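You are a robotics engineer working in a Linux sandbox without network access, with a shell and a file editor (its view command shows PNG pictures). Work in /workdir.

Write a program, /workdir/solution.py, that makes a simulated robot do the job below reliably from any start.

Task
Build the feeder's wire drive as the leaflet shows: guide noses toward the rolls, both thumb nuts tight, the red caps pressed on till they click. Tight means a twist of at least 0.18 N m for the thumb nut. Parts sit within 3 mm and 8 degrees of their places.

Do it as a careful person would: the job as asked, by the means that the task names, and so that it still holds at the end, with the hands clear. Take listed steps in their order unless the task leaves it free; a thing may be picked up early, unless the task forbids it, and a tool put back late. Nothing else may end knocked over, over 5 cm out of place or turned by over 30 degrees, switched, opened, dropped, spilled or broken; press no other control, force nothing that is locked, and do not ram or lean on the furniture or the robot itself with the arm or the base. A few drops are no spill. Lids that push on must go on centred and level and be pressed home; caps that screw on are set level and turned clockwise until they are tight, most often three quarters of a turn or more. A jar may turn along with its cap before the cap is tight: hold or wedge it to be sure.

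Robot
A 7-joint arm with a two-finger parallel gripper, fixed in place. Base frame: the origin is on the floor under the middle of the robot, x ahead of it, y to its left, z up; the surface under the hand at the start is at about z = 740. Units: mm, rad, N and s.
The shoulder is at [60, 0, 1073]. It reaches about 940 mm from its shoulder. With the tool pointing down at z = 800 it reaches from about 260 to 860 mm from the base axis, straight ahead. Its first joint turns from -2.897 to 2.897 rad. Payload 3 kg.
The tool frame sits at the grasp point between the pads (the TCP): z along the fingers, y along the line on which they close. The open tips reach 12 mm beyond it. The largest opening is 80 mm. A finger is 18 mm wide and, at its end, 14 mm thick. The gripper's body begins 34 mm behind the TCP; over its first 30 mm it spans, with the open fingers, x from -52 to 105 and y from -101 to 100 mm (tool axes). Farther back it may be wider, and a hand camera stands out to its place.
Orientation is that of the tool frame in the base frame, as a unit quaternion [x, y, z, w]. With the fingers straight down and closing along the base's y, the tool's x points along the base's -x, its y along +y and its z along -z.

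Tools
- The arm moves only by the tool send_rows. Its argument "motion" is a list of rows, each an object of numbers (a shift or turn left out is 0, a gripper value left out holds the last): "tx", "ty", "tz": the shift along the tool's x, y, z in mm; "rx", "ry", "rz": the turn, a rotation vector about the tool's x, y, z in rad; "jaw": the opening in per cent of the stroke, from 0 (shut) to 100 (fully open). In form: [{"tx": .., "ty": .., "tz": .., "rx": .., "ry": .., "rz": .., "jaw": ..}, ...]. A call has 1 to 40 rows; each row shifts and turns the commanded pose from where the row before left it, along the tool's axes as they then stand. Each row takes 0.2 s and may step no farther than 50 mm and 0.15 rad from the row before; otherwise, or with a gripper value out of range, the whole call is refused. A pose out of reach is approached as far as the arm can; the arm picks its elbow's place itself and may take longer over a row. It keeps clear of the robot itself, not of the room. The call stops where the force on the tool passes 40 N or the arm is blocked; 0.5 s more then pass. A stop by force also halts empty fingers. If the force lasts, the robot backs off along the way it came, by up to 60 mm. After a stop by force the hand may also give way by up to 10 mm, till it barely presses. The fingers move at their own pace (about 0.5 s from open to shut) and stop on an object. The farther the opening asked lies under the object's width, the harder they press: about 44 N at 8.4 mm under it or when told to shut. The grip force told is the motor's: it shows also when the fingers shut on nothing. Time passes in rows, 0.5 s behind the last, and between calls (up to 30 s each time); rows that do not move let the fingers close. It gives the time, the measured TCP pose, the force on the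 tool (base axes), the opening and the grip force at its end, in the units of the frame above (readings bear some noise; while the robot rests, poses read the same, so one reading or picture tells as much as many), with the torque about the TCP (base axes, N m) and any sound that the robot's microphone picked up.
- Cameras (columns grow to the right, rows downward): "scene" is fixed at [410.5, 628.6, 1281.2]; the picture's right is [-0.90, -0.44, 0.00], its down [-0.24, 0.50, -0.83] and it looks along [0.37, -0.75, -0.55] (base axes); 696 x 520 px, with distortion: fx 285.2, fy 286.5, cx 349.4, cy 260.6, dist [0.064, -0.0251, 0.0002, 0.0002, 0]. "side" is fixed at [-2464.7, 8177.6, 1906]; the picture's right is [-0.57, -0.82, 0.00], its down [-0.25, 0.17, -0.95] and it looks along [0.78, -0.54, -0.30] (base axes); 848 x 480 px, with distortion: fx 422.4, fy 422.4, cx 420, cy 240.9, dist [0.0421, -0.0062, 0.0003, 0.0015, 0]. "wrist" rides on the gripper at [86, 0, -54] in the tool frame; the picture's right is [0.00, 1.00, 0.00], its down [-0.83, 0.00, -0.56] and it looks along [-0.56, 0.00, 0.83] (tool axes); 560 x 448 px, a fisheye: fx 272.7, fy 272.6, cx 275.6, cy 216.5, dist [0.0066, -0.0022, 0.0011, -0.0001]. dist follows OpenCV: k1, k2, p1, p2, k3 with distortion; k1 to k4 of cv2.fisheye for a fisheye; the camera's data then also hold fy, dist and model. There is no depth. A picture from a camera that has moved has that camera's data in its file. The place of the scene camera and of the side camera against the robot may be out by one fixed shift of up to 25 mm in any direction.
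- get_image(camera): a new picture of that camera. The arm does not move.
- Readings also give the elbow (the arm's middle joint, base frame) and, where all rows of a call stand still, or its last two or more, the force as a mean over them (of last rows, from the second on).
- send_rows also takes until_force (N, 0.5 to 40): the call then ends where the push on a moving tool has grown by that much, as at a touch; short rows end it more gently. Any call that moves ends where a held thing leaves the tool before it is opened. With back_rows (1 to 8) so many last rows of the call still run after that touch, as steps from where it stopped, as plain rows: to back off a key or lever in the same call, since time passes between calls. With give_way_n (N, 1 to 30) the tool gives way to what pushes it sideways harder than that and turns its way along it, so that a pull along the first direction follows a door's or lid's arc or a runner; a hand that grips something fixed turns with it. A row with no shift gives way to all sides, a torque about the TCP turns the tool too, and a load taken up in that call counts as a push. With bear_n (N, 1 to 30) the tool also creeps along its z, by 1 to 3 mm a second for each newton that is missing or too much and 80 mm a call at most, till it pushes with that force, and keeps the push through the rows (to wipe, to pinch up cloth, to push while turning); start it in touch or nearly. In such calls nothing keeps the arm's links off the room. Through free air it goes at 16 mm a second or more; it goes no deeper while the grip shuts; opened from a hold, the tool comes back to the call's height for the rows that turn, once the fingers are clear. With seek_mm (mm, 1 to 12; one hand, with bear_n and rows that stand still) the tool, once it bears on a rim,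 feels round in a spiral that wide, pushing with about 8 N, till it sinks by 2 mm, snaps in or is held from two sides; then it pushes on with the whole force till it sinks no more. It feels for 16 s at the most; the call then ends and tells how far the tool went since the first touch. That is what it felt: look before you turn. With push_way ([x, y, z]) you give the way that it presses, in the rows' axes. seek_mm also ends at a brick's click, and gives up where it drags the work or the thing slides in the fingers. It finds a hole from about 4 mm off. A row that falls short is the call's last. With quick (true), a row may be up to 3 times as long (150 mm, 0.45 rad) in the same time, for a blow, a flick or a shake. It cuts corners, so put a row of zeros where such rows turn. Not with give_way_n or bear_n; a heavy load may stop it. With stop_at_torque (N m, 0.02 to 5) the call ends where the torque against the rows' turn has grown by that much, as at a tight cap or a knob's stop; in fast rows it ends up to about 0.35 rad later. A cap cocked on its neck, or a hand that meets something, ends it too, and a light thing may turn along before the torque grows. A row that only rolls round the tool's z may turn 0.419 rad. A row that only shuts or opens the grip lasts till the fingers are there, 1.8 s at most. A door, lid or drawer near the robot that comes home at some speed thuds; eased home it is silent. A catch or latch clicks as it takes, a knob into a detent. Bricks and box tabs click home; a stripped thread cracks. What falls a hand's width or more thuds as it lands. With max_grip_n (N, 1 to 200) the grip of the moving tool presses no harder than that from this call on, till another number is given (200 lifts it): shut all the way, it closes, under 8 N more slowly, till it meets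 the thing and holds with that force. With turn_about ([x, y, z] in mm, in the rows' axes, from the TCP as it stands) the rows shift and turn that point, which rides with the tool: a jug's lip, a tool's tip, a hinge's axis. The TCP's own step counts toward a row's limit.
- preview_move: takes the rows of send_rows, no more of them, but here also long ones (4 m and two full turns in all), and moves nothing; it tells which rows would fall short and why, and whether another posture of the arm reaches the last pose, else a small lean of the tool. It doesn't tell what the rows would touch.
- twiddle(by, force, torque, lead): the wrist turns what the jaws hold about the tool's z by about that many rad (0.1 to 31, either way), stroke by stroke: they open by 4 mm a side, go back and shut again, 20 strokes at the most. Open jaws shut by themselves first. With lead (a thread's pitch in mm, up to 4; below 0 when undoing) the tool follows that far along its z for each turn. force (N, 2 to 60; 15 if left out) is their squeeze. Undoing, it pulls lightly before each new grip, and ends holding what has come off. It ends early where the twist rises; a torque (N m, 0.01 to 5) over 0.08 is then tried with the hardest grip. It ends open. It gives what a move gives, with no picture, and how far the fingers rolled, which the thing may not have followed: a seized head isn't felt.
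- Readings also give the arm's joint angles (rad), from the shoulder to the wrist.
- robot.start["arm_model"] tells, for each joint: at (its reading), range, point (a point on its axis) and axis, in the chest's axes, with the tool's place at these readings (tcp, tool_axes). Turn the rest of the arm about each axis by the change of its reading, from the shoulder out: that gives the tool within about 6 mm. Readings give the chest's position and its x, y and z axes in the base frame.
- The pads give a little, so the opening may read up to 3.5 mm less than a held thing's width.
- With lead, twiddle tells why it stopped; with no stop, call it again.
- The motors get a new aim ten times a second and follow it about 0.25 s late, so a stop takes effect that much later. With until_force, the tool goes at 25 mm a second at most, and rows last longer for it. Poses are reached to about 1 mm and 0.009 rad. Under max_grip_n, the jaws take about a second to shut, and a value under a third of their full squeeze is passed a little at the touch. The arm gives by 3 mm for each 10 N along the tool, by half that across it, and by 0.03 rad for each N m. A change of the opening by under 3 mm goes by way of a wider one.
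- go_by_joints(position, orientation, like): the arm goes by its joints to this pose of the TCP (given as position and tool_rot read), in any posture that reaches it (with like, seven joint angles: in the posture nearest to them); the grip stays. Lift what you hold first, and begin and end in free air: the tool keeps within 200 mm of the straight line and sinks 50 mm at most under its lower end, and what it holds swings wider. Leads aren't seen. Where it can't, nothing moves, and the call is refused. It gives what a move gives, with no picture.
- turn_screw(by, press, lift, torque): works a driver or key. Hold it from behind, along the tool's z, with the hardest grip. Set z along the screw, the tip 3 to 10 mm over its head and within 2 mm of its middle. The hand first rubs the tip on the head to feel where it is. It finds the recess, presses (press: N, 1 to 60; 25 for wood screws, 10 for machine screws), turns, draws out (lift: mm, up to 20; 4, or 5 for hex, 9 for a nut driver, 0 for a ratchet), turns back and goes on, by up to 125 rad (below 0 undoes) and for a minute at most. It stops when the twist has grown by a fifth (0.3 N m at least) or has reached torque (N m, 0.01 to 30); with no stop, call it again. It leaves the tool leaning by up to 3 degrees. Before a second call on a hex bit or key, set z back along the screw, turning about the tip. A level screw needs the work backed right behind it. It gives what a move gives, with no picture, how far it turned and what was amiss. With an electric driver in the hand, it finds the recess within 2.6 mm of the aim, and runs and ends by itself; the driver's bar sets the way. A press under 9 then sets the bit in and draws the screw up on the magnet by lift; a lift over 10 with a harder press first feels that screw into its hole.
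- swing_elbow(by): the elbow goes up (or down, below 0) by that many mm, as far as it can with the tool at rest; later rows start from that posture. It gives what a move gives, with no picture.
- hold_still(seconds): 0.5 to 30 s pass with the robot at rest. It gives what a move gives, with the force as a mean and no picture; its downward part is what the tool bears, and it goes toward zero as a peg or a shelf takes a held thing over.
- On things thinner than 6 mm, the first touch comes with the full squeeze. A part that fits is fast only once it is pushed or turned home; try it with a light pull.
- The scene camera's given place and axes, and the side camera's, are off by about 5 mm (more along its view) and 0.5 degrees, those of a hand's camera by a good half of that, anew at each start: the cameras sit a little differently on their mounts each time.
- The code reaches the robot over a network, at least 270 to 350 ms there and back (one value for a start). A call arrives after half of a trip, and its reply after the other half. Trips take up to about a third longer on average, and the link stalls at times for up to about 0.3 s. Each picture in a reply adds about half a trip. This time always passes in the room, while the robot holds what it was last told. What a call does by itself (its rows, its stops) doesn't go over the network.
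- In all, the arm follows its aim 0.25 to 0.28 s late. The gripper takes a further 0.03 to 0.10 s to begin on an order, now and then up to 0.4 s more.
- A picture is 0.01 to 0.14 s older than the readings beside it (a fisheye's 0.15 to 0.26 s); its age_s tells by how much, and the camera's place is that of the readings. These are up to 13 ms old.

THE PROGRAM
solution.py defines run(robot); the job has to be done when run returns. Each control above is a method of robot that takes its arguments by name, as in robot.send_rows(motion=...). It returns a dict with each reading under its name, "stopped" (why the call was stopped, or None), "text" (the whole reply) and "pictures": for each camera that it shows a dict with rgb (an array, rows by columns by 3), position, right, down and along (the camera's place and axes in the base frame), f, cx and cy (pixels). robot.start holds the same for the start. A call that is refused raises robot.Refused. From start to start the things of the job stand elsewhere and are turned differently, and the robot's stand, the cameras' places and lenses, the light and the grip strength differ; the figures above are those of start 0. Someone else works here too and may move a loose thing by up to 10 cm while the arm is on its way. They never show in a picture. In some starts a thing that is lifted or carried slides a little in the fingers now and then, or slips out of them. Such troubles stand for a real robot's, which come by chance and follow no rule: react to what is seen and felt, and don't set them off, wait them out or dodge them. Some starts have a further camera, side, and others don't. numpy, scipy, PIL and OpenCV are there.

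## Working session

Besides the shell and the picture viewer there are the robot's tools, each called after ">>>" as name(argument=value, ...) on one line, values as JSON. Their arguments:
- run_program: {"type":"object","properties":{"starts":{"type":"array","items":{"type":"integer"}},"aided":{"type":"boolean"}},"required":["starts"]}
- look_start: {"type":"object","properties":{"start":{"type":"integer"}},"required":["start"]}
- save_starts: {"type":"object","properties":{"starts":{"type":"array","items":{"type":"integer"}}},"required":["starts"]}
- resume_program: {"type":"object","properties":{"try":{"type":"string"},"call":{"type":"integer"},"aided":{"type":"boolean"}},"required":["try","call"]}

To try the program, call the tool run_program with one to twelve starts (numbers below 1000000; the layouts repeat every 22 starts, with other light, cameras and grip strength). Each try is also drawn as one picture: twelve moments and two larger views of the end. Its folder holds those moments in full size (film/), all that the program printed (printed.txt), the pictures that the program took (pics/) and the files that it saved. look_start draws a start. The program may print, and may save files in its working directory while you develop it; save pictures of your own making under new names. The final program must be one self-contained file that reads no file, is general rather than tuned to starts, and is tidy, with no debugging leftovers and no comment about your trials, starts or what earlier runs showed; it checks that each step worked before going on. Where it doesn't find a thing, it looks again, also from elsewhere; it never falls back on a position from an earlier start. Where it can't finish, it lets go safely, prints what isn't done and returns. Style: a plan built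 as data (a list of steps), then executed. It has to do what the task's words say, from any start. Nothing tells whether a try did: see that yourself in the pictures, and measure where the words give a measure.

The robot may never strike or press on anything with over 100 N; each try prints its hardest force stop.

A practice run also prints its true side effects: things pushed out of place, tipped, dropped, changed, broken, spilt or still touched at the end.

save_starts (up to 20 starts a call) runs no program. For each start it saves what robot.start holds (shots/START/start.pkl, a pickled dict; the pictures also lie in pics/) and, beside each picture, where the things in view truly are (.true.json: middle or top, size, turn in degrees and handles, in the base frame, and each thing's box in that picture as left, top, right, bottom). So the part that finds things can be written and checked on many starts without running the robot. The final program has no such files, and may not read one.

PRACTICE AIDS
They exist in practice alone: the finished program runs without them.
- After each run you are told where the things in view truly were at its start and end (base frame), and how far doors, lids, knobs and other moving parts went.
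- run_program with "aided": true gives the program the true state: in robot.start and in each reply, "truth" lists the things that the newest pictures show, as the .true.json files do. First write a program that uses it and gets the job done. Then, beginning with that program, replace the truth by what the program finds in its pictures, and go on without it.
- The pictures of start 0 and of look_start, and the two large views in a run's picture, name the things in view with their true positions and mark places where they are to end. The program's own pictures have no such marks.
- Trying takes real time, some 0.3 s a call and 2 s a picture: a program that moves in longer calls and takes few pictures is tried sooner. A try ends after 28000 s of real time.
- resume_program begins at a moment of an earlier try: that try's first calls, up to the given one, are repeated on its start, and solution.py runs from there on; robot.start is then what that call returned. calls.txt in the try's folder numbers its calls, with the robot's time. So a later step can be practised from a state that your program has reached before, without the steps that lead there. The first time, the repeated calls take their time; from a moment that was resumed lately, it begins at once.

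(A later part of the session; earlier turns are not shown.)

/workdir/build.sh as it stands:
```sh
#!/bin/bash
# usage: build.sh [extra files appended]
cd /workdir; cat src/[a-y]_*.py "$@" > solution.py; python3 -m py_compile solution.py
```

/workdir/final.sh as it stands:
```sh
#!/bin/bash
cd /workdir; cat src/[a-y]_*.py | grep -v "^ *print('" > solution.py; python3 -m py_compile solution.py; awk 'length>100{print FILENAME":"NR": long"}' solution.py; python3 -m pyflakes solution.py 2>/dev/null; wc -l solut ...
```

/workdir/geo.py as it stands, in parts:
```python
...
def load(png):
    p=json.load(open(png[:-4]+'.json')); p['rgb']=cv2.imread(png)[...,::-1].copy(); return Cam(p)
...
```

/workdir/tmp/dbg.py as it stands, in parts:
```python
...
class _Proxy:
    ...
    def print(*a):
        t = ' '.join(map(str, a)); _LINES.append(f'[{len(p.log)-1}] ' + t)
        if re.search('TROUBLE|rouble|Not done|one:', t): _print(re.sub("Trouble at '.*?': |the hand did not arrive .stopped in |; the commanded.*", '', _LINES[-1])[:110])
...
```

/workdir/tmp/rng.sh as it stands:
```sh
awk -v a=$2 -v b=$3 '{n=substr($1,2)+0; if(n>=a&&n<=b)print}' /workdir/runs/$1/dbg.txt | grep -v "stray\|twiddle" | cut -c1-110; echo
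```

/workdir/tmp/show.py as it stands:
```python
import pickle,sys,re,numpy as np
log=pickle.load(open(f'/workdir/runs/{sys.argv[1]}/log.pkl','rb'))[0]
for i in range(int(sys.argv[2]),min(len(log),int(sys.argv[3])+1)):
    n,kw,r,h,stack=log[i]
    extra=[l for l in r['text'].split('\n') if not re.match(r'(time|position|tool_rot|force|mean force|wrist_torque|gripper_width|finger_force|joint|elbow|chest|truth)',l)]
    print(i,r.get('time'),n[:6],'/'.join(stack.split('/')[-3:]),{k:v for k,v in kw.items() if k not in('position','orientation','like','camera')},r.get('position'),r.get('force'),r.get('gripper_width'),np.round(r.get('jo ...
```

>>> resume_program(try="032_start124", call=171)

```text
start 124: the program ran to its end; ended at 558 s after 8 calls; force stops 0; side effects: wd nut0 is still touched; picture: runs/035_start124/film.png
truly, at the start (base frame, mm): roll hub middle [409.0, -271.0, 750.0], turned -84.0 degrees; drive roll middle [683.0, -354.0, 747.0], turned -159.0 degrees; end guide middle [548.0, -508.0, 753.0], turned -56.0 degrees; pressure arm middle [224.0, -546.0, 754.0], turned 172.0 degrees; roll hub middle [647.0, -446.0, 750.0], turned 34.0 degrees; drive roll middle [693.0, -217.0, 747.0], turned 176.0 degrees; end guide middle [249.0, -768.0, 753.0], turned -17.0 degrees; pressure arm middle [265.0, -354.0, 754.0], turned -136.0 degrees; twin guide middle [388.0, -599.0, 753.0], turned -70.0 degrees; thumb nut middle [560.0, -277.0, 752.0], turned -177.0 degrees; keeper cap middle [448.0, -620.0, 749.0], turned 20.0 degrees; thumb nut middle [756.0, -391.0, 752.0], turned -116.0 degrees; keeper cap middle [355.0, -441.0, 749.0], turned -44.0 degrees
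truly, at the end (base frame, mm): roll hub middle [464.0, -413.0, 816.0], turned -135.0 degrees; drive roll middle [413.0, -464.0, 819.0], turned -174.0 degrees; end guide middle [304.0, -664.0, 753.0], turned -49.0 degrees; pressure arm middle [224.0, -546.0, 754.0], turned 172.0 degrees; roll hub middle [413.0, -464.0, 816.0], turned 45.0 degrees; drive roll middle [465.0, -413.0, 819.0], turned 161.0 degrees; end guide middle [249.0, -768.0, 753.0], turned -17.0 degrees; pressure arm middle [265.0, -354.0, 754.0], turned -136.0 degrees; twin guide middle [216.0, -673.0, 753.0], turned -84.0 degrees; thumb nut middle [413.0, -464.0, 838.0], turned 114.0 degrees; keeper cap middle [448.0, -620.0, 749.0], turned 20.0 degrees; thumb nut middle [756.0, -391.0, 752.0], turned -116.0 degrees; keeper cap middle [198.0, -439.0, 749.0], turned -44.0 degrees; leaflet middle [599.0, -727.0, 873.0], turned -140.0 degrees
-0.063:-0.10 -0.065:-0.03 -0.066:-0.06 -0.066:0.15 -0.066:0.12 -0.066:0.04 -0.066:-0.02 -0.066:0.17 26.1 21.0
```

```bash
cd /workdir && python3 tmp/show.py 032_start131 237 243 | cut -c1-260; cat > solution.py <<'E'
import numpy as np, re
def run(robot):
    r = robot.get_image(camera="wrist"); p = np.array(robot.start["position"])
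    def yaw(r):
        ts = [t for t in r["truth"] if "nut" in str(t.get("name", t))]
        t = min(ts, key=lambda t: np.linalg.norm(np.array(t["middle"]) - p))
        return t
    t = yaw(r); print(t); key = [k for k in t if "turn" in k][0]
    def show(r): return "%.2f:%s:%.2f%s" % (r["joint angles"][6], yaw(r)[key], r["wrist_torque"][2], "".join(re.findall("heard: (.*)", r["text"])))
    for _ in range(3):
        r = robot.twiddle(by=20, force=15, lead=1); print(show(r), r["stopped"])
        if r["stopped"]: break
    n = int((r["joint angles"][6] + 1.8) / 0.3)
    if n > 0: r = robot.send_rows(motion=[{"rz": -0.3}] * n)
    r = robot.send_rows(motion=[{"jaw": 0}, {}, {}]); print(show(r), r["finger_force"])
    print("fwd", " ".join(show(robot.send_rows(motion=[{"rz": 0.04}])) for i in range(40)))
    print("fast", " ".join(show(robot.send_rows(motion=[{"rz": 0.12}] * 3)) for i in range(4)))
    print("back", " ".join(show(robot.send_rows(motion=[{"rz": -0.03}])) for i in range(30)))
E
```

```text
237 542.6 send_r rest/send/call {'motion': 12, 'bear_n': 10, 'seek_mm': 5} [446.1, -427.3, 853.4] [0.1, -0.1, 0.6] 25.6  the tool went since the first touch: [-2.0, 1.6, -3.7] | stopped in row 12: it sank and bears again, or is held from two sides; the command
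238 544.4 send_r screw_on/send/call {'motion': 5, 'bear_n': 5, 'stop_at_torque': 0.3} [447.1, -426.5, 853.2] [-4.6, 6.4, 5.1] 25.6  
239 607.0 twiddl fasten/screw_on/call {'by': 20, 'force': 15, 'torque': 0.3, 'lead': 1} [447.6, -428.2, 850.8] [-0.8, 0.2, 0.5] 40.4  fingers rolled: 17.802 | strokes: 7
240 670.2 twiddl fasten/screw_on/call {'by': 20, 'force': 15, 'torque': 0.3, 'lead': 1} [447.7, -428.1, 848.7] [-0.4, -0.3, -0.4] 41.3  fingers rolled: 15.708 | strokes: 6
241 706.2 twiddl fasten/screw_on/call {'by': 20, 'force': 15, 'torque': 0.3, 'lead': 1} [448.0, -428.4, 848.8] [-1.2, 0.6, 0.2] 40.8  fingers rolled: 4.224 | strokes: 4 | stopped: the twist at the wrist rose to the torque asked for
242 708.0 send_r rest/send/call {'motion': 3} [448.0, -428.4, 848.8] [-0.1, 0.0, -0.7] 25.8  
243 709.2 send_r screw_on/send/call {'motion': 24, 'stop_at_torque': 0.3} [448.0, -428.4, 848.8] [-0.6, 1.3, 1.3] 25.8  stopped in row 2: the torque grew by the amount asked; the commanded pose is now the measured one
```

>>> resume_program(try="032_start124", call=168, aided=true)

```text
start 124: the program crashed; ended at 505 s after 1 calls; force stops 0; side effects: none; picture: runs/036_start124/film.png
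truly, at the start (base frame, mm): roll hub middle [409.0, -271.0, 750.0], turned -84.0 degrees; drive roll middle [683.0, -354.0, 747.0], turned -159.0 degrees; end guide middle [548.0, -508.0, 753.0], turned -56.0 degrees; pressure arm middle [224.0, -546.0, 754.0], turned 172.0 degrees; roll hub middle [647.0, -446.0, 750.0], turned 34.0 degrees; drive roll middle [693.0, -217.0, 747.0], turned 176.0 degrees; end guide middle [249.0, -768.0, 753.0], turned -17.0 degrees; pressure arm middle [265.0, -354.0, 754.0], turned -136.0 degrees; twin guide middle [388.0, -599.0, 753.0], turned -70.0 degrees; thumb nut middle [560.0, -277.0, 752.0], turned -177.0 degrees; keeper cap middle [448.0, -620.0, 749.0], turned 20.0 degrees; thumb nut middle [756.0, -391.0, 752.0], turned -116.0 degrees; keeper cap middle [355.0, -441.0, 749.0], turned -44.0 degrees
truly, at the end (base frame, mm): roll hub middle [464.0, -413.0, 816.0], turned -135.0 degrees; drive roll middle [413.0, -464.0, 819.0], turned -174.0 degrees; end guide middle [304.0, -664.0, 753.0], turned -49.0 degrees; pressure arm middle [224.0, -546.0, 754.0], turned 172.0 degrees; roll hub middle [413.0, -464.0, 816.0], turned 45.0 degrees; drive roll middle [465.0, -413.0, 819.0], turned 161.0 degrees; end guide middle [249.0, -768.0, 753.0], turned -17.0 degrees; pressure arm middle [265.0, -354.0, 754.0], turned -136.0 degrees; twin guide middle [216.0, -673.0, 753.0], turned -84.0 degrees; thumb nut middle [413.0, -464.0, 839.0], turned -17.0 degrees; keeper cap middle [448.0, -620.0, 749.0], turned 20.0 degrees; thumb nut middle [756.0, -391.0, 752.0], turned -116.0 degrees; keeper cap middle [198.0, -439.0, 749.0], turned -44.0 degrees; leaflet middle [599.0, -727.0, 873.0], turned -140.0 degrees
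Traceback (most recent call last):
  File "solution.py", line 8, in run
    t = yaw(r); print(t); key = [k for k in t if "turn" in k][0]
  File "solution.py", line 6, in yaw
    t = min(ts, key=lambda t: np.linalg.norm(np.array(t["middle"]) - p))
  File "solution.py", line 6, in <lambda>
    t = min(ts, key=lambda t: np.linalg.norm(np.array(t["middle"]) - p))
                                                      ~^^^^^^^^^^
KeyError: 'middle'
```

```bash
cd /workdir && f=$(ls shots/0/pics/*wrist*.true.json | head -1); python3 -c "
import json;d=json.load(open('$f'));print(str(d)[:500])"; f=$(ls shots/0/pics/*scene*.true.json | head -1); python3 -c "
import json;d=json.load(open('$f'));print(str(d)[:500])"
```

```text
{'time_s': 0.0, 'things': [{'name': 'roll hub', 'centre': [653.0, 278.0, 750.0], 'size': [34.0, 34.0, 20.0], 'yaw': 0.0, 'tilt': 0, 'foot_top_z': [740.0, 760.0], 'box': [485, 243, 499, 258]}, {'name': 'drive roll', 'centre': [597.0, 0.0, 747.0], 'size': [40.0, 40.0, 14.0], 'yaw': -134.0, 'tilt': 0, 'foot_top_z': [740.0, 754.0], 'box': [386, 224, 409, 246]}, {'name': 'end guide', 'centre': [593.0, -157.0, 753.0], 'size': [40.0, 14.0, 26.0], 'yaw': 167.0, 'tilt': 0, 'foot_top_z': [740.0, 766.0], '
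{'time_s': 0.0, 'things': [{'name': 'roll hub', 'centre': [653.0, 278.0, 750.0], 'size': [34.0, 34.0, 20.0], 'yaw': 0.0, 'tilt': 0, 'foot_top_z': [740.0, 760.0], 'box': [309, 349, 326, 365]}, {'name': 'drive roll', 'centre': [597.0, 0.0, 747.0], 'size': [40.0, 40.0, 14.0], 'yaw': -134.0, 'tilt': 0, 'foot_top_z': [740.0, 754.0], 'box': [378, 286, 392, 298]}, {'name': 'end guide', 'centre': [593.0, -157.0, 753.0], 'size': [40.0, 14.0, 26.0], 'yaw': 167.0, 'tilt': 0, 'foot_top_z': [740.0, 766.0], '
```

```bash
cd /workdir && sed -i 's/t\["middle"\]/t["centre"]/; s/t = yaw(r); print(t); key = .*/key = "yaw"/' solution.py
```

```text
(no output)
```

>>> resume_program(try="032_start124", call=168, aided=true)

```text
start 124: the program ran to its end; ended at 635 s after 77 calls; force stops 0; side effects: wd nut0 is still touched; picture: runs/037_start124/film.png
truly, at the start (base frame, mm): roll hub middle [409.0, -271.0, 750.0], turned -84.0 degrees; drive roll middle [683.0, -354.0, 747.0], turned -159.0 degrees; end guide middle [548.0, -508.0, 753.0], turned -56.0 degrees; pressure arm middle [224.0, -546.0, 754.0], turned 172.0 degrees; roll hub middle [647.0, -446.0, 750.0], turned 34.0 degrees; drive roll middle [693.0, -217.0, 747.0], turned 176.0 degrees; end guide middle [249.0, -768.0, 753.0], turned -17.0 degrees; pressure arm middle [265.0, -354.0, 754.0], turned -136.0 degrees; twin guide middle [388.0, -599.0, 753.0], turned -70.0 degrees; thumb nut middle [560.0, -277.0, 752.0], turned -177.0 degrees; keeper cap middle [448.0, -620.0, 749.0], turned 20.0 degrees; thumb nut middle [756.0, -391.0, 752.0], turned -116.0 degrees; keeper cap middle [355.0, -441.0, 749.0], turned -44.0 degrees
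truly, at the end (base frame, mm): roll hub middle [464.0, -413.0, 816.0], turned -135.0 degrees; drive roll middle [413.0, -464.0, 819.0], turned -174.0 degrees; end guide middle [304.0, -664.0, 753.0], turned -49.0 degrees; pressure arm middle [224.0, -546.0, 754.0], turned 172.0 degrees; roll hub middle [413.0, -464.0, 816.0], turned 45.0 degrees; drive roll middle [465.0, -413.0, 819.0], turned 161.0 degrees; end guide middle [249.0, -768.0, 753.0], turned -17.0 degrees; pressure arm middle [265.0, -354.0, 754.0], turned -136.0 degrees; twin guide middle [216.0, -673.0, 753.0], turned -84.0 degrees; thumb nut middle [413.0, -464.0, 838.0], turned 127.0 degrees; keeper cap middle [448.0, -620.0, 749.0], turned 20.0 degrees; thumb nut middle [756.0, -391.0, 752.0], turned -116.0 degrees; keeper cap middle [198.0, -439.0, 749.0], turned -44.0 degrees; leaflet middle [599.0, -727.0, 873.0], turned -140.0 degrees
-1.64:120.0:-0.01 it turns too hard, or the strokes slip, at about 0.34 N m
-1.64:120.0:-0.01 21.0
fwd -1.61:119.0:0.24 -1.58:117.0:0.29 -1.54:116.0:0.30 -1.51:114.0:0.35 -1.48:113.0:0.36 -1.44:113.0:0.24 -1.40:112.0:0.21 -1.35:112.0:0.24 -1.32:112.0:0.19 -1.28:112.0:0.25 -1.24:112.0:0.13 -1.21:112.0:0.09 -1.18:112.0:0.18 -1.14:112.0:0.21 -1.11:111.0:0.34 -1.07:111.0:0.27 -1.04:111.0:0.23 -1.00:111.0:0.20 -0.96:110.0:0.16 -0.92:110.0:0.07 -0.89:110.0:0.23 -0.85:110.0:0.15 -0.81:110.0:0.19 -0.78:110.0:0.05 -0.74:110.0:0.11 -0.71:110.0:0.31 -0.67:109.0:0.26 -0.64:109.0:0.34 -0.60:109.0:0.17 -0.57:109.0:0.29 -0.53:109.0:0.22 -0.49:109.0:0.20 -0.46:109.0:0.16 -0.42:109.0:0.19 -0.38:108.0:0.18 -0.35:108.0:0.32 -0.31:108.0:0.36 -0.28:108.0:0.29 -0.24:108.0:0.12 -0.20:108.0:0.26
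fast 0.12:107.0:0.24 0.45:107.0:0.27 0.77:107.0:0.25 1.09:107.0:0.32
back 1.08:107.0:-0.22 1.05:107.0:-0.21 1.03:107.0:-0.31 1.00:107.0:-0.30 0.97:108.0:-0.27 0.95:108.0:-0.32 0.92:108.0:-0.25 0.89:108.0:-0.20 0.87:109.0:-0.23 0.83:109.0:-0.17 0.81:109.0:-0.23 0.79:109.0:-0.23 0.76:109.0:-0.12 0.72:109.0:-0.07 0.70:109.0:-0.15 0.68:110.0:-0.20 0.65:110.0:-0.17 0.62:110.0:-0.24 0.59:110.0:-0.24 0.57:111.0:-0.39 0.55:112.0:-0.26 0.52:113.0:-0.15 0.49:115.0:-0.28 0.46:117.0:-0.26 0.43:118.0:-0.18 0.41:120.0:-0.25 0.38:122.0:-0.18 0.35:123.0:-0.16 0.32:125.0:-0.12 0.30:127.0:-0.13
```

```bash
cd /workdir && ./build.sh tmp/dbg.py; python3 - <<'E'
import pickle,glob
g={}
for f in sorted(glob.glob('/workdir/runs/0*/log.pkl')):
    try:
        log=pickle.load(open(f,'rb'))[0]
        v=[e[2]['finger_force'] for e in log if 'stop_at_torque' in e[1]]
        if v: g[f.split('start')[1].split('/')[0]]=max(v)
    except Exception as e: pass
print(len(g),sorted(g.values()))
E
```

```text
42 [21.3, 21.4, 22.1, 23.2, 24.3, 24.3, 25.0, 25.2, 25.8, 26.6, 27.5, 29.0, 29.1, 29.4, 30.0, 30.5, 30.5, 31.3, 31.6, 33.5, 34.5, 34.5, 35.0, 35.6, 36.3, 36.3, 36.7, 36.8, 37.1, 37.3, 37.9, 38.1, 38.2, 38.9, 39.0, 39.2, 39.3, 40.2, 41.4, 42.1, 44.2, 45.9]
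```

>>> run_program(starts=[223,231,232,233,234,235,236,237,238,239,240,241])

```text
start 223: the program ran to its end; ended at 1607 s after 567 calls; force stops 0; side effects: none; picture: runs/038_start223/film.png
truly, at the start (base frame, mm): drive roll middle [622.0, 386.0, 747.0], turned -119.0 degrees; end guide middle [783.0, -125.0, 753.0], turned 90.0 degrees; pressure arm middle [543.0, 12.0, 754.0], turned -34.0 degrees; roll hub middle [578.0, 109.0, 750.0], turned -165.0 degrees; drive roll middle [822.0, 271.0, 747.0], turned 120.0 degrees; end guide middle [836.0, 5.0, 753.0], turned -106.0 degrees; pressure arm middle [544.0, -102.0, 754.0], turned -87.0 degrees; twin guide middle [837.0, -289.0, 753.0], turned -169.0 degrees; thumb nut middle [727.0, 298.0, 752.0], turned -115.0 degrees; keeper cap middle [719.0, 215.0, 749.0], turned 61.0 degrees; thumb nut middle [593.0, 263.0, 752.0], turned 133.0 degrees; keeper cap middle [853.0, -92.0, 749.0], turned -98.0 degrees
truly, at the end (base frame, mm): drive roll middle [670.0, 15.0, 819.0], turned -149.0 degrees; end guide middle [690.0, 122.0, 815.0], turned -90.0 degrees; pressure arm middle [718.0, 87.0, 816.0], turned -90.0 degrees; roll hub middle [670.0, 15.0, 816.0], turned 180.0 degrees; drive roll middle [670.0, 87.0, 819.0], turned 105.0 degrees; end guide middle [691.0, -21.0, 815.0], turned 90.0 degrees; pressure arm middle [718.0, 14.0, 816.0], turned -90.0 degrees; twin guide middle [691.0, 50.0, 815.0], turned -90.0 degrees; thumb nut middle [669.0, 14.0, 838.0], turned -151.0 degrees; keeper cap middle [735.0, -6.0, 840.0], turned 46.0 degrees; thumb nut middle [669.0, 86.0, 838.0], turned 97.0 degrees; keeper cap middle [735.0, 106.0, 840.0], turned -73.0 degrees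; leaflet middle [1015.0, 111.0, 873.0], turned -89.0 degrees
[260] row 15: the held thing left the tool
[398] row 9: the held thing left the tool
[567] Done: all parts are seated, both thumb nuts are tight and both caps have clicked.

start 231: the program ran to its end; ended at 1107 s after 378 calls; force stops 0; side effects: none; picture: runs/038_start231/film.png
truly, at the start (base frame, mm): roll hub middle [743.0, 12.0, 750.0], turned 127.0 degrees; drive roll middle [581.0, 266.0, 747.0], turned -126.0 degrees; end guide middle [751.0, -420.0, 753.0], turned -60.0 degrees; pressure arm middle [512.0, -259.0, 754.0], turned 176.0 degrees; roll hub middle [562.0, 8.0, 750.0], turned -22.0 degrees; drive roll middle [730.0, 183.0, 747.0], turned -54.0 degrees; end guide middle [762.0, -117.0, 753.0], turned -108.0 degrees; pressure arm middle [533.0, -101.0, 754.0], turned -170.0 degrees; twin guide middle [659.0, -286.0, 753.0], turned 52.0 degrees; thumb nut middle [806.0, -65.0, 752.0], turned 104.0 degrees; keeper cap middle [711.0, -290.0, 749.0], turned -9.0 degrees; thumb nut middle [423.0, 51.0, 752.0], turned -80.0 degrees; keeper cap middle [442.0, -122.0, 749.0], turned 16.0 degrees
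truly, at the end (base frame, mm): drive roll middle [620.0, 36.0, 819.0], turned -155.0 degrees; end guide middle [640.0, 71.0, 815.0], turned -90.0 degrees; pressure arm middle [668.0, -37.0, 816.0], turned -90.0 degrees; drive roll middle [621.0, -36.0, 819.0], turned -70.0 degrees; end guide middle [641.0, -72.0, 815.0], turned 90.0 degrees; pressure arm middle [668.0, 36.0, 816.0], turned -90.0 degrees; twin guide middle [640.0, 0.0, 815.0], turned 91.0 degrees; thumb nut middle [619.0, -36.0, 838.0], turned 91.0 degrees; keeper cap middle [685.0, 56.0, 840.0], turned 22.0 degrees; thumb nut middle [619.0, 36.0, 838.0], turned -101.0 degrees; keeper cap middle [685.0, -56.0, 840.0], turned 31.0 degrees; leaflet middle [942.0, 19.0, 873.0], turned -90.0 degrees
[378] Done: all parts are seated, both thumb nuts are tight and both caps have clicked.

start 232: the program ran to its end; ended at 1249 s after 457 calls; force stops 0; side effects: none; picture: runs/038_start232/film.png
truly, at the start (base frame, mm): roll hub middle [502.0, 297.0, 750.0], turned -41.0 degrees; drive roll middle [695.0, 409.0, 747.0], turned -106.0 degrees; end guide middle [565.0, 74.0, 753.0], turned -109.0 degrees; pressure arm middle [709.0, -305.0, 754.0], turned -16.0 degrees; roll hub middle [496.0, 191.0, 750.0], turned 42.0 degrees; drive roll middle [417.0, 238.0, 747.0], turned -171.0 degrees; end guide middle [672.0, -108.0, 753.0], turned 163.0 degrees; pressure arm middle [755.0, -74.0, 754.0], turned -74.0 degrees; twin guide middle [557.0, -41.0, 753.0], turned -80.0 degrees; thumb nut middle [787.0, 260.0, 752.0], turned -162.0 degrees; keeper cap middle [622.0, -103.0, 749.0], turned -85.0 degrees; thumb nut middle [785.0, 99.0, 752.0], turned -20.0 degrees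; keeper cap middle [786.0, -144.0, 749.0], turned 123.0 degrees
truly, at the end (base frame, mm): roll hub middle [620.0, 136.0, 816.0], turned 0.0 degrees; drive roll middle [620.0, 64.0, 819.0], turned -121.0 degrees; end guide middle [640.0, 172.0, 815.0], turned -90.0 degrees; pressure arm middle [668.0, 136.0, 816.0], turned -89.0 degrees; roll hub middle [620.0, 64.0, 816.0], turned 4.0 degrees; drive roll middle [620.0, 136.0, 819.0], turned 174.0 degrees; end guide middle [641.0, 28.0, 815.0], turned 90.0 degrees; pressure arm middle [667.0, 64.0, 816.0], turned -90.0 degrees; twin guide middle [641.0, 100.0, 815.0], turned 90.0 degrees; thumb nut middle [620.0, 64.0, 838.0], turned -168.0 degrees; keeper cap middle [685.0, 156.0, 841.0], turned -100.0 degrees; thumb nut middle [620.0, 136.0, 838.0], turned -58.0 degrees; keeper cap middle [685.0, 44.0, 840.0], turned 142.0 degrees; leaflet middle [927.0, 22.0, 873.0], turned -90.0 degrees
[91] the hand fell short
[93] the end guide has slipped
[457] Done: all parts are seated, both thumb nuts are tight and both caps have clicked.

start 233: the program ran to its end; ended at 1162 s after 395 calls; force stops 0; side effects: none; picture: runs/038_start233/film.png
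truly, at the start (base frame, mm): roll hub middle [831.0, 366.0, 750.0], turned 110.0 degrees; drive roll middle [762.0, 276.0, 747.0], turned 101.0 degrees; end guide middle [786.0, -178.0, 753.0], turned 9.0 degrees; pressure arm middle [552.0, -36.0, 754.0], turned 129.0 degrees; roll hub middle [523.0, 362.0, 750.0], turned 51.0 degrees; drive roll middle [642.0, 265.0, 747.0], turned 155.0 degrees; end guide middle [862.0, -167.0, 753.0], turned 82.0 degrees; pressure arm middle [658.0, -196.0, 754.0], turned -44.0 degrees; twin guide middle [433.0, -189.0, 753.0], turned -79.0 degrees; thumb nut middle [809.0, 136.0, 752.0], turned 56.0 degrees; keeper cap middle [634.0, -389.0, 749.0], turned 68.0 degrees; thumb nut middle [752.0, 161.0, 752.0], turned 43.0 degrees; keeper cap middle [433.0, -23.0, 749.0], turned -154.0 degrees
truly, at the end (base frame, mm): roll hub middle [620.0, 36.0, 816.0], turned 90.0 degrees; drive roll middle [620.0, 36.0, 819.0], turned 87.0 degrees; end guide middle [640.0, -71.0, 815.0], turned 91.0 degrees; pressure arm middle [668.0, 36.0, 816.0], turned -90.0 degrees; roll hub middle [620.0, -36.0, 816.0], turned 0.0 degrees; drive roll middle [620.0, -36.0, 819.0], turned 139.0 degrees; end guide middle [640.0, 71.0, 815.0], turned -89.0 degrees; pressure arm middle [668.0, -37.0, 816.0], turned -90.0 degrees; twin guide middle [641.0, 0.0, 815.0], turned 90.0 degrees; thumb nut middle [620.0, -36.0, 838.0], turned 33.0 degrees; keeper cap middle [685.0, 56.0, 840.0], turned 112.0 degrees; thumb nut middle [619.0, 36.0, 838.0], turned 23.0 degrees; keeper cap middle [685.0, -56.0, 840.0], turned -158.0 degrees; leaflet middle [953.0, 90.0, 873.0], turned -93.0 degrees
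[56] the pressure arm is not where it was
[395] Done: all parts are seated, both thumb nuts are tight and both caps have clicked.

start 234: the program ran to its end; ended at 1279 s after 457 calls; force stops 0; side effects: none; picture: runs/038_start234/film.png
truly, at the start (base frame, mm): roll hub middle [409.0, -271.0, 750.0], turned -84.0 degrees; drive roll middle [683.0, -354.0, 747.0], turned -159.0 degrees; end guide middle [548.0, -508.0, 753.0], turned -56.0 degrees; pressure arm middle [224.0, -546.0, 754.0], turned 172.0 degrees; roll hub middle [647.0, -446.0, 750.0], turned 34.0 degrees; drive roll middle [693.0, -217.0, 747.0], turned 176.0 degrees; end guide middle [249.0, -768.0, 753.0], turned -17.0 degrees; pressure arm middle [265.0, -354.0, 754.0], turned -136.0 degrees; twin guide middle [388.0, -599.0, 753.0], turned -70.0 degrees; thumb nut middle [560.0, -277.0, 752.0], turned -177.0 degrees; keeper cap middle [448.0, -620.0, 749.0], turned 20.0 degrees; thumb nut middle [756.0, -391.0, 752.0], turned -116.0 degrees; keeper cap middle [355.0, -441.0, 749.0], turned -44.0 degrees
truly, at the end (base frame, mm): drive roll middle [413.0, -465.0, 819.0], turned -165.0 degrees; end guide middle [504.0, -402.0, 815.0], turned -135.0 degrees; pressure arm middle [497.0, -447.0, 816.0], turned -135.0 degrees; drive roll middle [464.0, -413.0, 819.0], turned 159.0 degrees; end guide middle [402.0, -503.0, 815.0], turned 46.0 degrees; pressure arm middle [446.0, -498.0, 816.0], turned -135.0 degrees; twin guide middle [453.0, -453.0, 815.0], turned 45.0 degrees; thumb nut middle [413.0, -464.0, 838.0], turned 122.0 degrees; keeper cap middle [445.0, -524.0, 841.0], turned -80.0 degrees; thumb nut middle [464.0, -413.0, 838.0], turned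 -170.0 degrees; keeper cap middle [524.0, -445.0, 840.0], turned -14.0 degrees; leaflet middle [599.0, -727.0, 873.0], turned -140.0 degrees
[129] row 7: the held thing left the tool
[457] Done: all parts are seated, both thumb nuts are tight and both caps have clicked.

start 235: the program ran to its end; ended at 1277 s after 447 calls; force stops 0; side effects: none; picture: runs/038_start235/film.png
truly, at the start (base frame, mm): roll hub middle [269.0, 837.0, 750.0], turned 10.0 degrees; drive roll middle [423.0, 676.0, 747.0], turned 169.0 degrees; end guide middle [317.0, 459.0, 753.0], turned -31.0 degrees; pressure arm middle [630.0, 365.0, 754.0], turned -1.0 degrees; roll hub middle [280.0, 757.0, 750.0], turned -156.0 degrees; drive roll middle [183.0, 565.0, 747.0], turned -70.0 degrees; end guide middle [507.0, 412.0, 753.0], turned -152.0 degrees; pressure arm middle [658.0, 479.0, 754.0], turned -30.0 degrees; twin guide middle [578.0, 434.0, 753.0], turned -16.0 degrees; thumb nut middle [160.0, 792.0, 752.0], turned -81.0 degrees; keeper cap middle [536.0, 514.0, 749.0], turned 146.0 degrees; thumb nut middle [370.0, 815.0, 752.0], turned -58.0 degrees; keeper cap middle [322.0, 552.0, 749.0], turned -64.0 degrees
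truly, at the end (base frame, mm): drive roll middle [343.0, 605.0, 819.0], turned -180.0 degrees; end guide middle [332.0, 644.0, 815.0], turned -45.0 degrees; pressure arm middle [376.0, 638.0, 816.0], turned -46.0 degrees; drive roll middle [392.0, 554.0, 819.0], turned -60.0 degrees; end guide middle [432.0, 544.0, 815.0], turned 135.0 degrees; pressure arm middle [427.0, 589.0, 816.0], turned -45.0 degrees; twin guide middle [382.0, 594.0, 815.0], turned 135.0 degrees; thumb nut middle [342.0, 605.0, 838.0], turned -131.0 degrees; keeper cap middle [374.0, 665.0, 840.0], turned 40.0 degrees; thumb nut middle [393.0, 554.0, 838.0], turned -101.0 degrees; keeper cap middle [453.0, 586.0, 840.0], turned -51.0 degrees; leaflet middle [568.0, 840.0, 873.0], turned -50.0 degrees
[167] the drive roll is not where it was
[447] Done: all parts are seated, both thumb nuts are tight and both caps have clicked.

start 236: the program ran to its end; ended at 1260 s after 458 calls; force stops 0; side effects: none; picture: runs/038_start236/film.png
truly, at the start (base frame, mm): roll hub middle [610.0, 15.0, 750.0], turned -8.0 degrees; drive roll middle [867.0, 131.0, 747.0], turned -168.0 degrees; end guide middle [872.0, 8.0, 753.0], turned -22.0 degrees; pressure arm middle [781.0, -177.0, 754.0], turned 73.0 degrees; roll hub middle [518.0, 165.0, 750.0], turned 15.0 degrees; drive roll middle [664.0, 345.0, 747.0], turned -159.0 degrees; end guide middle [492.0, -139.0, 753.0], turned 107.0 degrees; pressure arm middle [799.0, -281.0, 754.0], turned 112.0 degrees; twin guide middle [568.0, -233.0, 753.0], turned -10.0 degrees; thumb nut middle [736.0, 347.0, 752.0], turned 124.0 degrees; keeper cap middle [683.0, -320.0, 749.0], turned -12.0 degrees; thumb nut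 middle [909.0, 215.0, 752.0], turned -36.0 degrees; keeper cap middle [889.0, -61.0, 749.0], turned 130.0 degrees
truly, at the end (base frame, mm): roll hub middle [719.0, 15.0, 816.0], turned 0.0 degrees; drive roll middle [720.0, 87.0, 819.0], turned 173.0 degrees; end guide middle [741.0, -20.0, 815.0], turned 90.0 degrees; pressure arm middle [768.0, 87.0, 816.0], turned -90.0 degrees; roll hub middle [720.0, 87.0, 816.0], turned 0.0 degrees; drive roll middle [719.0, 15.0, 819.0], turned 157.0 degrees; end guide middle [740.0, 121.0, 815.0], turned -90.0 degrees; pressure arm middle [767.0, 14.0, 816.0], turned -90.0 degrees; twin guide middle [741.0, 51.0, 815.0], turned 90.0 degrees; thumb nut middle [719.0, 14.0, 838.0], turned 63.0 degrees; keeper cap middle [785.0, 106.0, 840.0], turned 33.0 degrees; thumb nut middle [719.0, 86.0, 838.0], turned -78.0 degrees; keeper cap middle [785.0, -6.0, 840.0], turned 144.0 degrees; leaflet middle [1051.0, -8.0, 873.0], turned -91.0 degrees
[141] row 13: the held thing left the tool
[458] Done: all parts are seated, both thumb nuts are tight and both caps have clicked.

start 237: the program ran to its end; ended at 1296 s after 461 calls; force stops 0; side effects: none; picture: runs/038_start237/film.png
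truly, at the start (base frame, mm): roll hub middle [284.0, 788.0, 750.0], turned 63.0 degrees; drive roll middle [468.0, 637.0, 747.0], turned 129.0 degrees; end guide middle [616.0, 325.0, 753.0], turned -112.0 degrees; pressure arm middle [432.0, 328.0, 754.0], turned 124.0 degrees; roll hub middle [204.0, 525.0, 750.0], turned 59.0 degrees; drive roll middle [365.0, 501.0, 747.0], turned 173.0 degrees; end guide middle [653.0, 434.0, 753.0], turned -112.0 degrees; pressure arm middle [390.0, 252.0, 754.0], turned -60.0 degrees; twin guide middle [605.0, 537.0, 753.0], turned 40.0 degrees; thumb nut middle [386.0, 431.0, 752.0], turned -104.0 degrees; keeper cap middle [594.0, 374.0, 749.0], turned -87.0 degrees; thumb nut middle [218.0, 709.0, 752.0], turned -178.0 degrees; keeper cap middle [279.0, 409.0, 749.0], turned -163.0 degrees
truly, at the end (base frame, mm): drive roll middle [429.0, 520.0, 819.0], turned 104.0 degrees; end guide middle [366.0, 609.0, 815.0], turned -45.0 degrees; pressure arm middle [462.0, 553.0, 816.0], turned -46.0 degrees; drive roll middle [378.0, 571.0, 819.0], turned 170.0 degrees; end guide middle [467.0, 508.0, 815.0], turned 135.0 degrees; pressure arm middle [411.0, 604.0, 816.0], turned -45.0 degrees; twin guide middle [417.0, 559.0, 815.0], turned 135.0 degrees; thumb nut middle [428.0, 519.0, 838.0], turned -96.0 degrees; keeper cap middle [409.0, 630.0, 840.0], turned -57.0 degrees; thumb nut middle [377.0, 570.0, 838.0], turned 139.0 degrees; keeper cap middle [489.0, 551.0, 840.0], turned -163.0 degrees; leaflet middle [688.0, 689.0, 873.0], turned -49.0 degrees
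[72] row 7: the held thing left the tool
[461] Done: all parts are seated, both thumb nuts are tight and both caps have clicked.

start 238: the program ran to its end; ended at 1550 s after 556 calls; force stops 0; side effects: none; picture: runs/038_start238/film.png
truly, at the start (base frame, mm): roll hub middle [474.0, -68.0, 750.0], turned -81.0 degrees; drive roll middle [777.0, -201.0, 747.0], turned -159.0 degrees; end guide middle [762.0, -97.0, 753.0], turned -93.0 degrees; pressure arm middle [414.0, -398.0, 754.0], turned 153.0 degrees; roll hub middle [381.0, -29.0, 750.0], turned 37.0 degrees; drive roll middle [546.0, -165.0, 747.0], turned 103.0 degrees; end guide middle [650.0, -418.0, 753.0], turned -59.0 degrees; pressure arm middle [720.0, -519.0, 754.0], turned -59.0 degrees; twin guide middle [546.0, -251.0, 753.0], turned -67.0 degrees; thumb nut middle [904.0, 90.0, 752.0], turned -118.0 degrees; thumb nut middle [746.0, 44.0, 752.0], turned -13.0 degrees; keeper cap middle [667.0, -342.0, 749.0], turned -116.0 degrees
truly, at the end (base frame, mm): roll hub middle [620.0, -236.0, 816.0], turned -90.0 degrees; drive roll middle [620.0, -236.0, 819.0], turned 19.0 degrees; end guide middle [640.0, -128.0, 815.0], turned -90.0 degrees; pressure arm middle [668.0, -163.0, 816.0], turned -90.0 degrees; roll hub middle [620.0, -164.0, 816.0], turned 0.0 degrees; drive roll middle [621.0, -164.0, 819.0], turned 117.0 degrees; end guide middle [640.0, -272.0, 815.0], turned 90.0 degrees; pressure arm middle [668.0, -235.0, 816.0], turned -90.0 degrees; twin guide middle [640.0, -201.0, 815.0], turned -90.0 degrees; thumb nut middle [619.0, -164.0, 838.0], turned -159.0 degrees; keeper cap middle [685.0, -144.0, 840.0], turned 161.0 degrees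; thumb nut middle [619.0, -236.0, 838.0], turned -49.0 degrees; keeper cap middle [685.0, -256.0, 841.0], turned -86.0 degrees; leaflet middle [958.0, -180.0, 873.0], turned -88.0 degrees
[336] row 12: the held thing left the tool
[385] row 15: the held thing left the tool
[556] Done: all parts are seated, both thumb nuts are tight and both caps have clicked.

start 239: the program ran to its end; ended at 1187 s after 405 calls; force stops 0; side effects: none; picture: runs/038_start239/film.png
truly, at the start (base frame, mm): roll hub middle [430.0, 627.0, 750.0], turned 31.0 degrees; drive roll middle [229.0, 667.0, 747.0], turned 6.0 degrees; end guide middle [471.0, 308.0, 753.0], turned -103.0 degrees; pressure arm middle [554.0, 154.0, 754.0], turned 67.0 degrees; roll hub middle [410.0, 435.0, 750.0], turned -49.0 degrees; drive roll middle [338.0, 694.0, 747.0], turned 94.0 degrees; end guide middle [746.0, 291.0, 753.0], turned 113.0 degrees; pressure arm middle [760.0, 128.0, 754.0], turned 143.0 degrees; twin guide middle [670.0, 365.0, 753.0], turned 29.0 degrees; thumb nut middle [547.0, 594.0, 752.0], turned -132.0 degrees; keeper cap middle [379.0, 375.0, 749.0], turned 73.0 degrees; thumb nut middle [310.0, 405.0, 752.0], turned 121.0 degrees; keeper cap middle [512.0, 375.0, 749.0], turned 117.0 degrees
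truly, at the end (base frame, mm): drive roll middle [483.0, 465.0, 819.0], turned -25.0 degrees; end guide middle [574.0, 402.0, 815.0], turned 135.0 degrees; pressure arm middle [569.0, 447.0, 816.0], turned -45.0 degrees; drive roll middle [534.0, 412.0, 819.0], turned 78.0 degrees; end guide middle [474.0, 503.0, 815.0], turned -45.0 degrees; pressure arm middle [517.0, 498.0, 816.0], turned -46.0 degrees; twin guide middle [523.0, 453.0, 815.0], turned 135.0 degrees; thumb nut middle [534.0, 413.0, 838.0], turned -142.0 degrees; keeper cap middle [595.0, 445.0, 840.0], turned 72.0 degrees; thumb nut middle [483.0, 464.0, 838.0], turned 81.0 degrees; keeper cap middle [515.0, 524.0, 840.0], turned 178.0 degrees; leaflet middle [745.0, 621.0, 873.0], turned -47.0 degrees
[48] the fingers missed the roll hub
[405] Done: all parts are seated, both thumb nuts are tight and both caps have clicked.

start 240: the program ran to its end; ended at 1186 s after 420 calls; force stops 0; side effects: none; picture: runs/038_start240/film.png
truly, at the start (base frame, mm): roll hub middle [661.0, 250.0, 750.0], turned 158.0 degrees; drive roll middle [602.0, 342.0, 747.0], turned 61.0 degrees; end guide middle [740.0, 104.0, 753.0], turned 34.0 degrees; pressure arm middle [630.0, -220.0, 754.0], turned -94.0 degrees; roll hub middle [392.0, 166.0, 750.0], turned -39.0 degrees; drive roll middle [526.0, -72.0, 747.0], turned 156.0 degrees; end guide middle [548.0, -10.0, 753.0], turned 169.0 degrees; pressure arm middle [680.0, -363.0, 754.0], turned 158.0 degrees; twin guide middle [676.0, -151.0, 753.0], turned -168.0 degrees; thumb nut middle [910.0, 165.0, 752.0], turned 47.0 degrees; keeper cap middle [762.0, -99.0, 749.0], turned 74.0 degrees; thumb nut middle [546.0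, 49.0, 752.0], turned 49.0 degrees; keeper cap middle [768.0, -8.0, 749.0], turned 2.0 degrees
truly, at the end (base frame, mm): drive roll middle [621.0, -36.0, 819.0], turned 31.0 degrees; end guide middle [640.0, 72.0, 815.0], turned -90.0 degrees; pressure arm middle [668.0, 36.0, 816.0], turned -90.0 degrees; drive roll middle [621.0, 37.0, 819.0], turned 171.0 degrees; end guide middle [639.0, -72.0, 815.0], turned 90.0 degrees; pressure arm middle [668.0, -35.0, 816.0], turned -90.0 degrees; twin guide middle [640.0, 0.0, 815.0], turned -90.0 degrees; thumb nut middle [619.0, 36.0, 838.0], turned -4.0 degrees; keeper cap middle [685.0, -56.0, 840.0], turned 111.0 degrees; thumb nut middle [619.0, -36.0, 838.0], turned 7.0 degrees; keeper cap middle [685.0, 56.0, 841.0], turned 34.0 degrees; leaflet middle [909.0, -98.0, 873.0], turned -93.0 degrees
[420] Done: all parts are seated, both thumb nuts are tight and both caps have clicked.

start 241: the program ran to its end; ended at 1343 s after 492 calls; force stops 1, the hardest at 40 N; side effects: none; picture: runs/038_start241/film.png
truly, at the start (base frame, mm): roll hub middle [360.0, -391.0, 750.0], turned -10.0 degrees; drive roll middle [485.0, -274.0, 747.0], turned -156.0 degrees; end guide middle [310.0, -433.0, 753.0], turned 167.0 degrees; pressure arm middle [585.0, -471.0, 754.0], turned 176.0 degrees; roll hub middle [673.0, -391.0, 750.0], turned -9.0 degrees; drive roll middle [425.0, -314.0, 747.0], turned 122.0 degrees; end guide middle [329.0, -522.0, 753.0], turned -172.0 degrees; pressure arm middle [101.0, -515.0, 754.0], turned -52.0 degrees; twin guide middle [151.0, -569.0, 753.0], turned 14.0 degrees; thumb nut middle [597.0, -174.0, 752.0], turned -90.0 degrees; keeper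 cap middle [221.0, -417.0, 749.0], turned 82.0 degrees; thumb nut middle [707.0, -184.0, 752.0], turned -49.0 degrees; keeper cap middle [358.0, -581.0, 749.0], turned -31.0 degrees
truly, at the end (base frame, mm): drive roll middle [448.0, -429.0, 819.0], turned -180.0 degrees; end guide middle [438.0, -468.0, 815.0], turned 44.0 degrees; pressure arm middle [533.0, -412.0, 816.0], turned -135.0 degrees; drive roll middle [499.0, -378.0, 819.0], turned 133.0 degrees; end guide middle [538.0, -368.0, 815.0], turned -135.0 degrees; pressure arm middle [482.0, -463.0, 816.0], turned -135.0 degrees; twin guide middle [487.0, -417.0, 815.0], turned 45.0 degrees; thumb nut middle [499.0, -377.0, 838.0], turned -145.0 degrees; keeper cap middle [559.0, -410.0, 840.0], turned 126.0 degrees; thumb nut middle [448.0, -428.0, 838.0], turned -99.0 degrees; keeper cap middle [480.0, -489.0, 840.0], turned 29.0 degrees; leaflet middle [662.0, -671.0, 873.0], turned -134.0 degrees
[63] row 8: the held thing left the tool
[444] the keeper cap is not where it was
[492] Done: all parts are seated, both thumb nuts are tight and both caps have clicked.
```

```bash
cd /workdir && python3 - <<'E'
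import pickle,subprocess
log=pickle.load(open('runs/038_start241/log.pkl','rb'))[0]
i=next(i for i,e in enumerate(log) if 'stops so far' in e[2].get('text',''))
print(subprocess.run(f'python3 tmp/show.py 038_start241 {i-4} {i+3} | cut -c1-330; bash tmp/rng.sh 038_start241 {i-14} {i+12}',shell=True,capture_output=True,text=True).stdout)
E
python3 tmp/show.py 038_start232 88 95 j | cut -c1-260; bash tmp/rng.sh 038_start232 78 96
```

```text
226 515.8 send_r move/send/call {'motion': 4} [426.3, -313.8, 805.2] [-0.1, -0.1, 0.3] 49.8  
227 None get_im fetch/take/look {} None None None  
228 519.6 send_r move/send/call {'motion': 12, 'until_force': 8} [423.3, -313.7, 752.9] [0.0, 1.0, 0.5] 49.8  
229 520.6 send_r move/send/call {'motion': 1, 'until_force': 8} [424.9, -314.7, 754.7] [-0.3, 0.2, -0.5] 49.8  
230 521.9 send_r rest/send/call {'motion': 3} [424.7, -314.6, 755.6] [0.2, -0.4, 0.1] 38.8  stops so far: 1, the hardest at 40 N | stopped in row 2: the force on the tool passed its limit at 40 N (the readings are from after the stop); the co
231 524.8 send_r move/send/call {'motion': 9} [499.8, -377.7, 858.0] [0.1, 0.7, -1.0] 38.7  stops so far: 1, the hardest at 40 N
232 526.0 send_r move/send/call {'motion': 2} [499.4, -377.5, 860.0] [-0.6, -0.3, -1.6] 38.7  stops so far: 1, the hardest at 40 N
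233 530.1 send_r insert/send/call {'motion': 16, 'until_force': 8} [499.4, -378.1, 826.3] [-0.5, 1.2, 2.6] 38.7  stops so far: 1, the hardest at 40 N
[225]  sight 0.97 0.95 drive roll [-0.5  0.6  0. ] tilt 0
[227]  pre 0.88 1.00 [-0.4  0.1]
[233]  down [ 0.1 -0.4 -1.3]
[238]  press 0.2 8 []


88 230.7 send_r move/send/call {'motion': 1, 'until_force': 8} [561.9, 74.6, 760.7] [-1.3, -0.4, -0.4] 49.7 [0.1, 0.5, 0.1, 2.4, -2.5, 0.7, -0.2] 
89 232.4 send_r rest/send/call {'motion': 3} [561.8, 74.7, 760.6] [-0.2, -0.2, -0.2] 39.3 [0.1, 0.5, 0.1, 2.4, -2.5, 0.7, -0.2] 
90 241.6 send_r move/send/call {'motion': 40} [541.9, -88.5, 807.3] [0.5, -0.1, 0.7] 39.3 [-2.0, 1.7, 1.1, 2.5, -2.3, 0.6, 2.1] 
91 242.9 send_r move/send/call {'motion': 12} [541.4, -94.9, 807.2] [-0.4, -1.2, -0.1] 39.3 [-2.0, 1.7, 1.1, 2.4, -2.2, 0.6, 2.1] out of reach, approached as far as the arm can: row 2 (row 2: joint 2, 7 at its end (1 is at the shoulder); short by 2.0 mm and 0.
92 248.2 send_r move/send/call {'motion': 20} [548.0, -138.2, 775.8] [-0.5, -0.2, -0.2] 39.3 [-1.3, 1.4, 1.2, 1.6, -0.7, 1.8, 0.9] 
93 250.4 send_r put_down/send/call {'motion': 8, 'until_force': 4} [547.6, -139.2, 763.5] [0.2, 0.3, 0.6] 0.0 [-1.2, 1.4, 1.2, 1.5, -0.8, 1.7, 0.8] stopped in row 7: the held thing left the tool; the commanded pose is now the measured one
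94 251.8 send_r rest/send/call {'motion': 3} [547.5, -139.2, 763.5] [0.8, 0.0, -0.7] 8.4 [-1.2, 1.4, 1.2, 1.5, -0.8, 1.7, 0.8] 
95 253.4 send_r back_off/send/call {'motion': 4} [578.2, -162.3, 795.8] [0.0, -1.0, -0.6] 8.4 [-1.2, 1.4, 1.2, 1.4, -0.7, 1.8, 0.8] 
[83]  sight 0.84 0.95 end guide [-0.5  0.   0. ] tilt 0
[83]  bring out 3.049907404536731 [-1.   0.   0.2 -0.  -0.   0. ]
[85]  pre 1.18 1.00 [ 0.4 -0.3]
[91] Trouble at 'bring hemmed-in parts into the open': the hand fell short
[93] Trouble at 'bring hemmed-in parts into the open': the end guide has slipped
```

```bash
cd /workdir && ./final.sh && cmp solution.py tmp/final_a.py && echo same-as-run-033
```

```text
1776 solution.py
dd616fc2d3488e9ede810ebe52a9b2ec  solution.py
same-as-run-033
```

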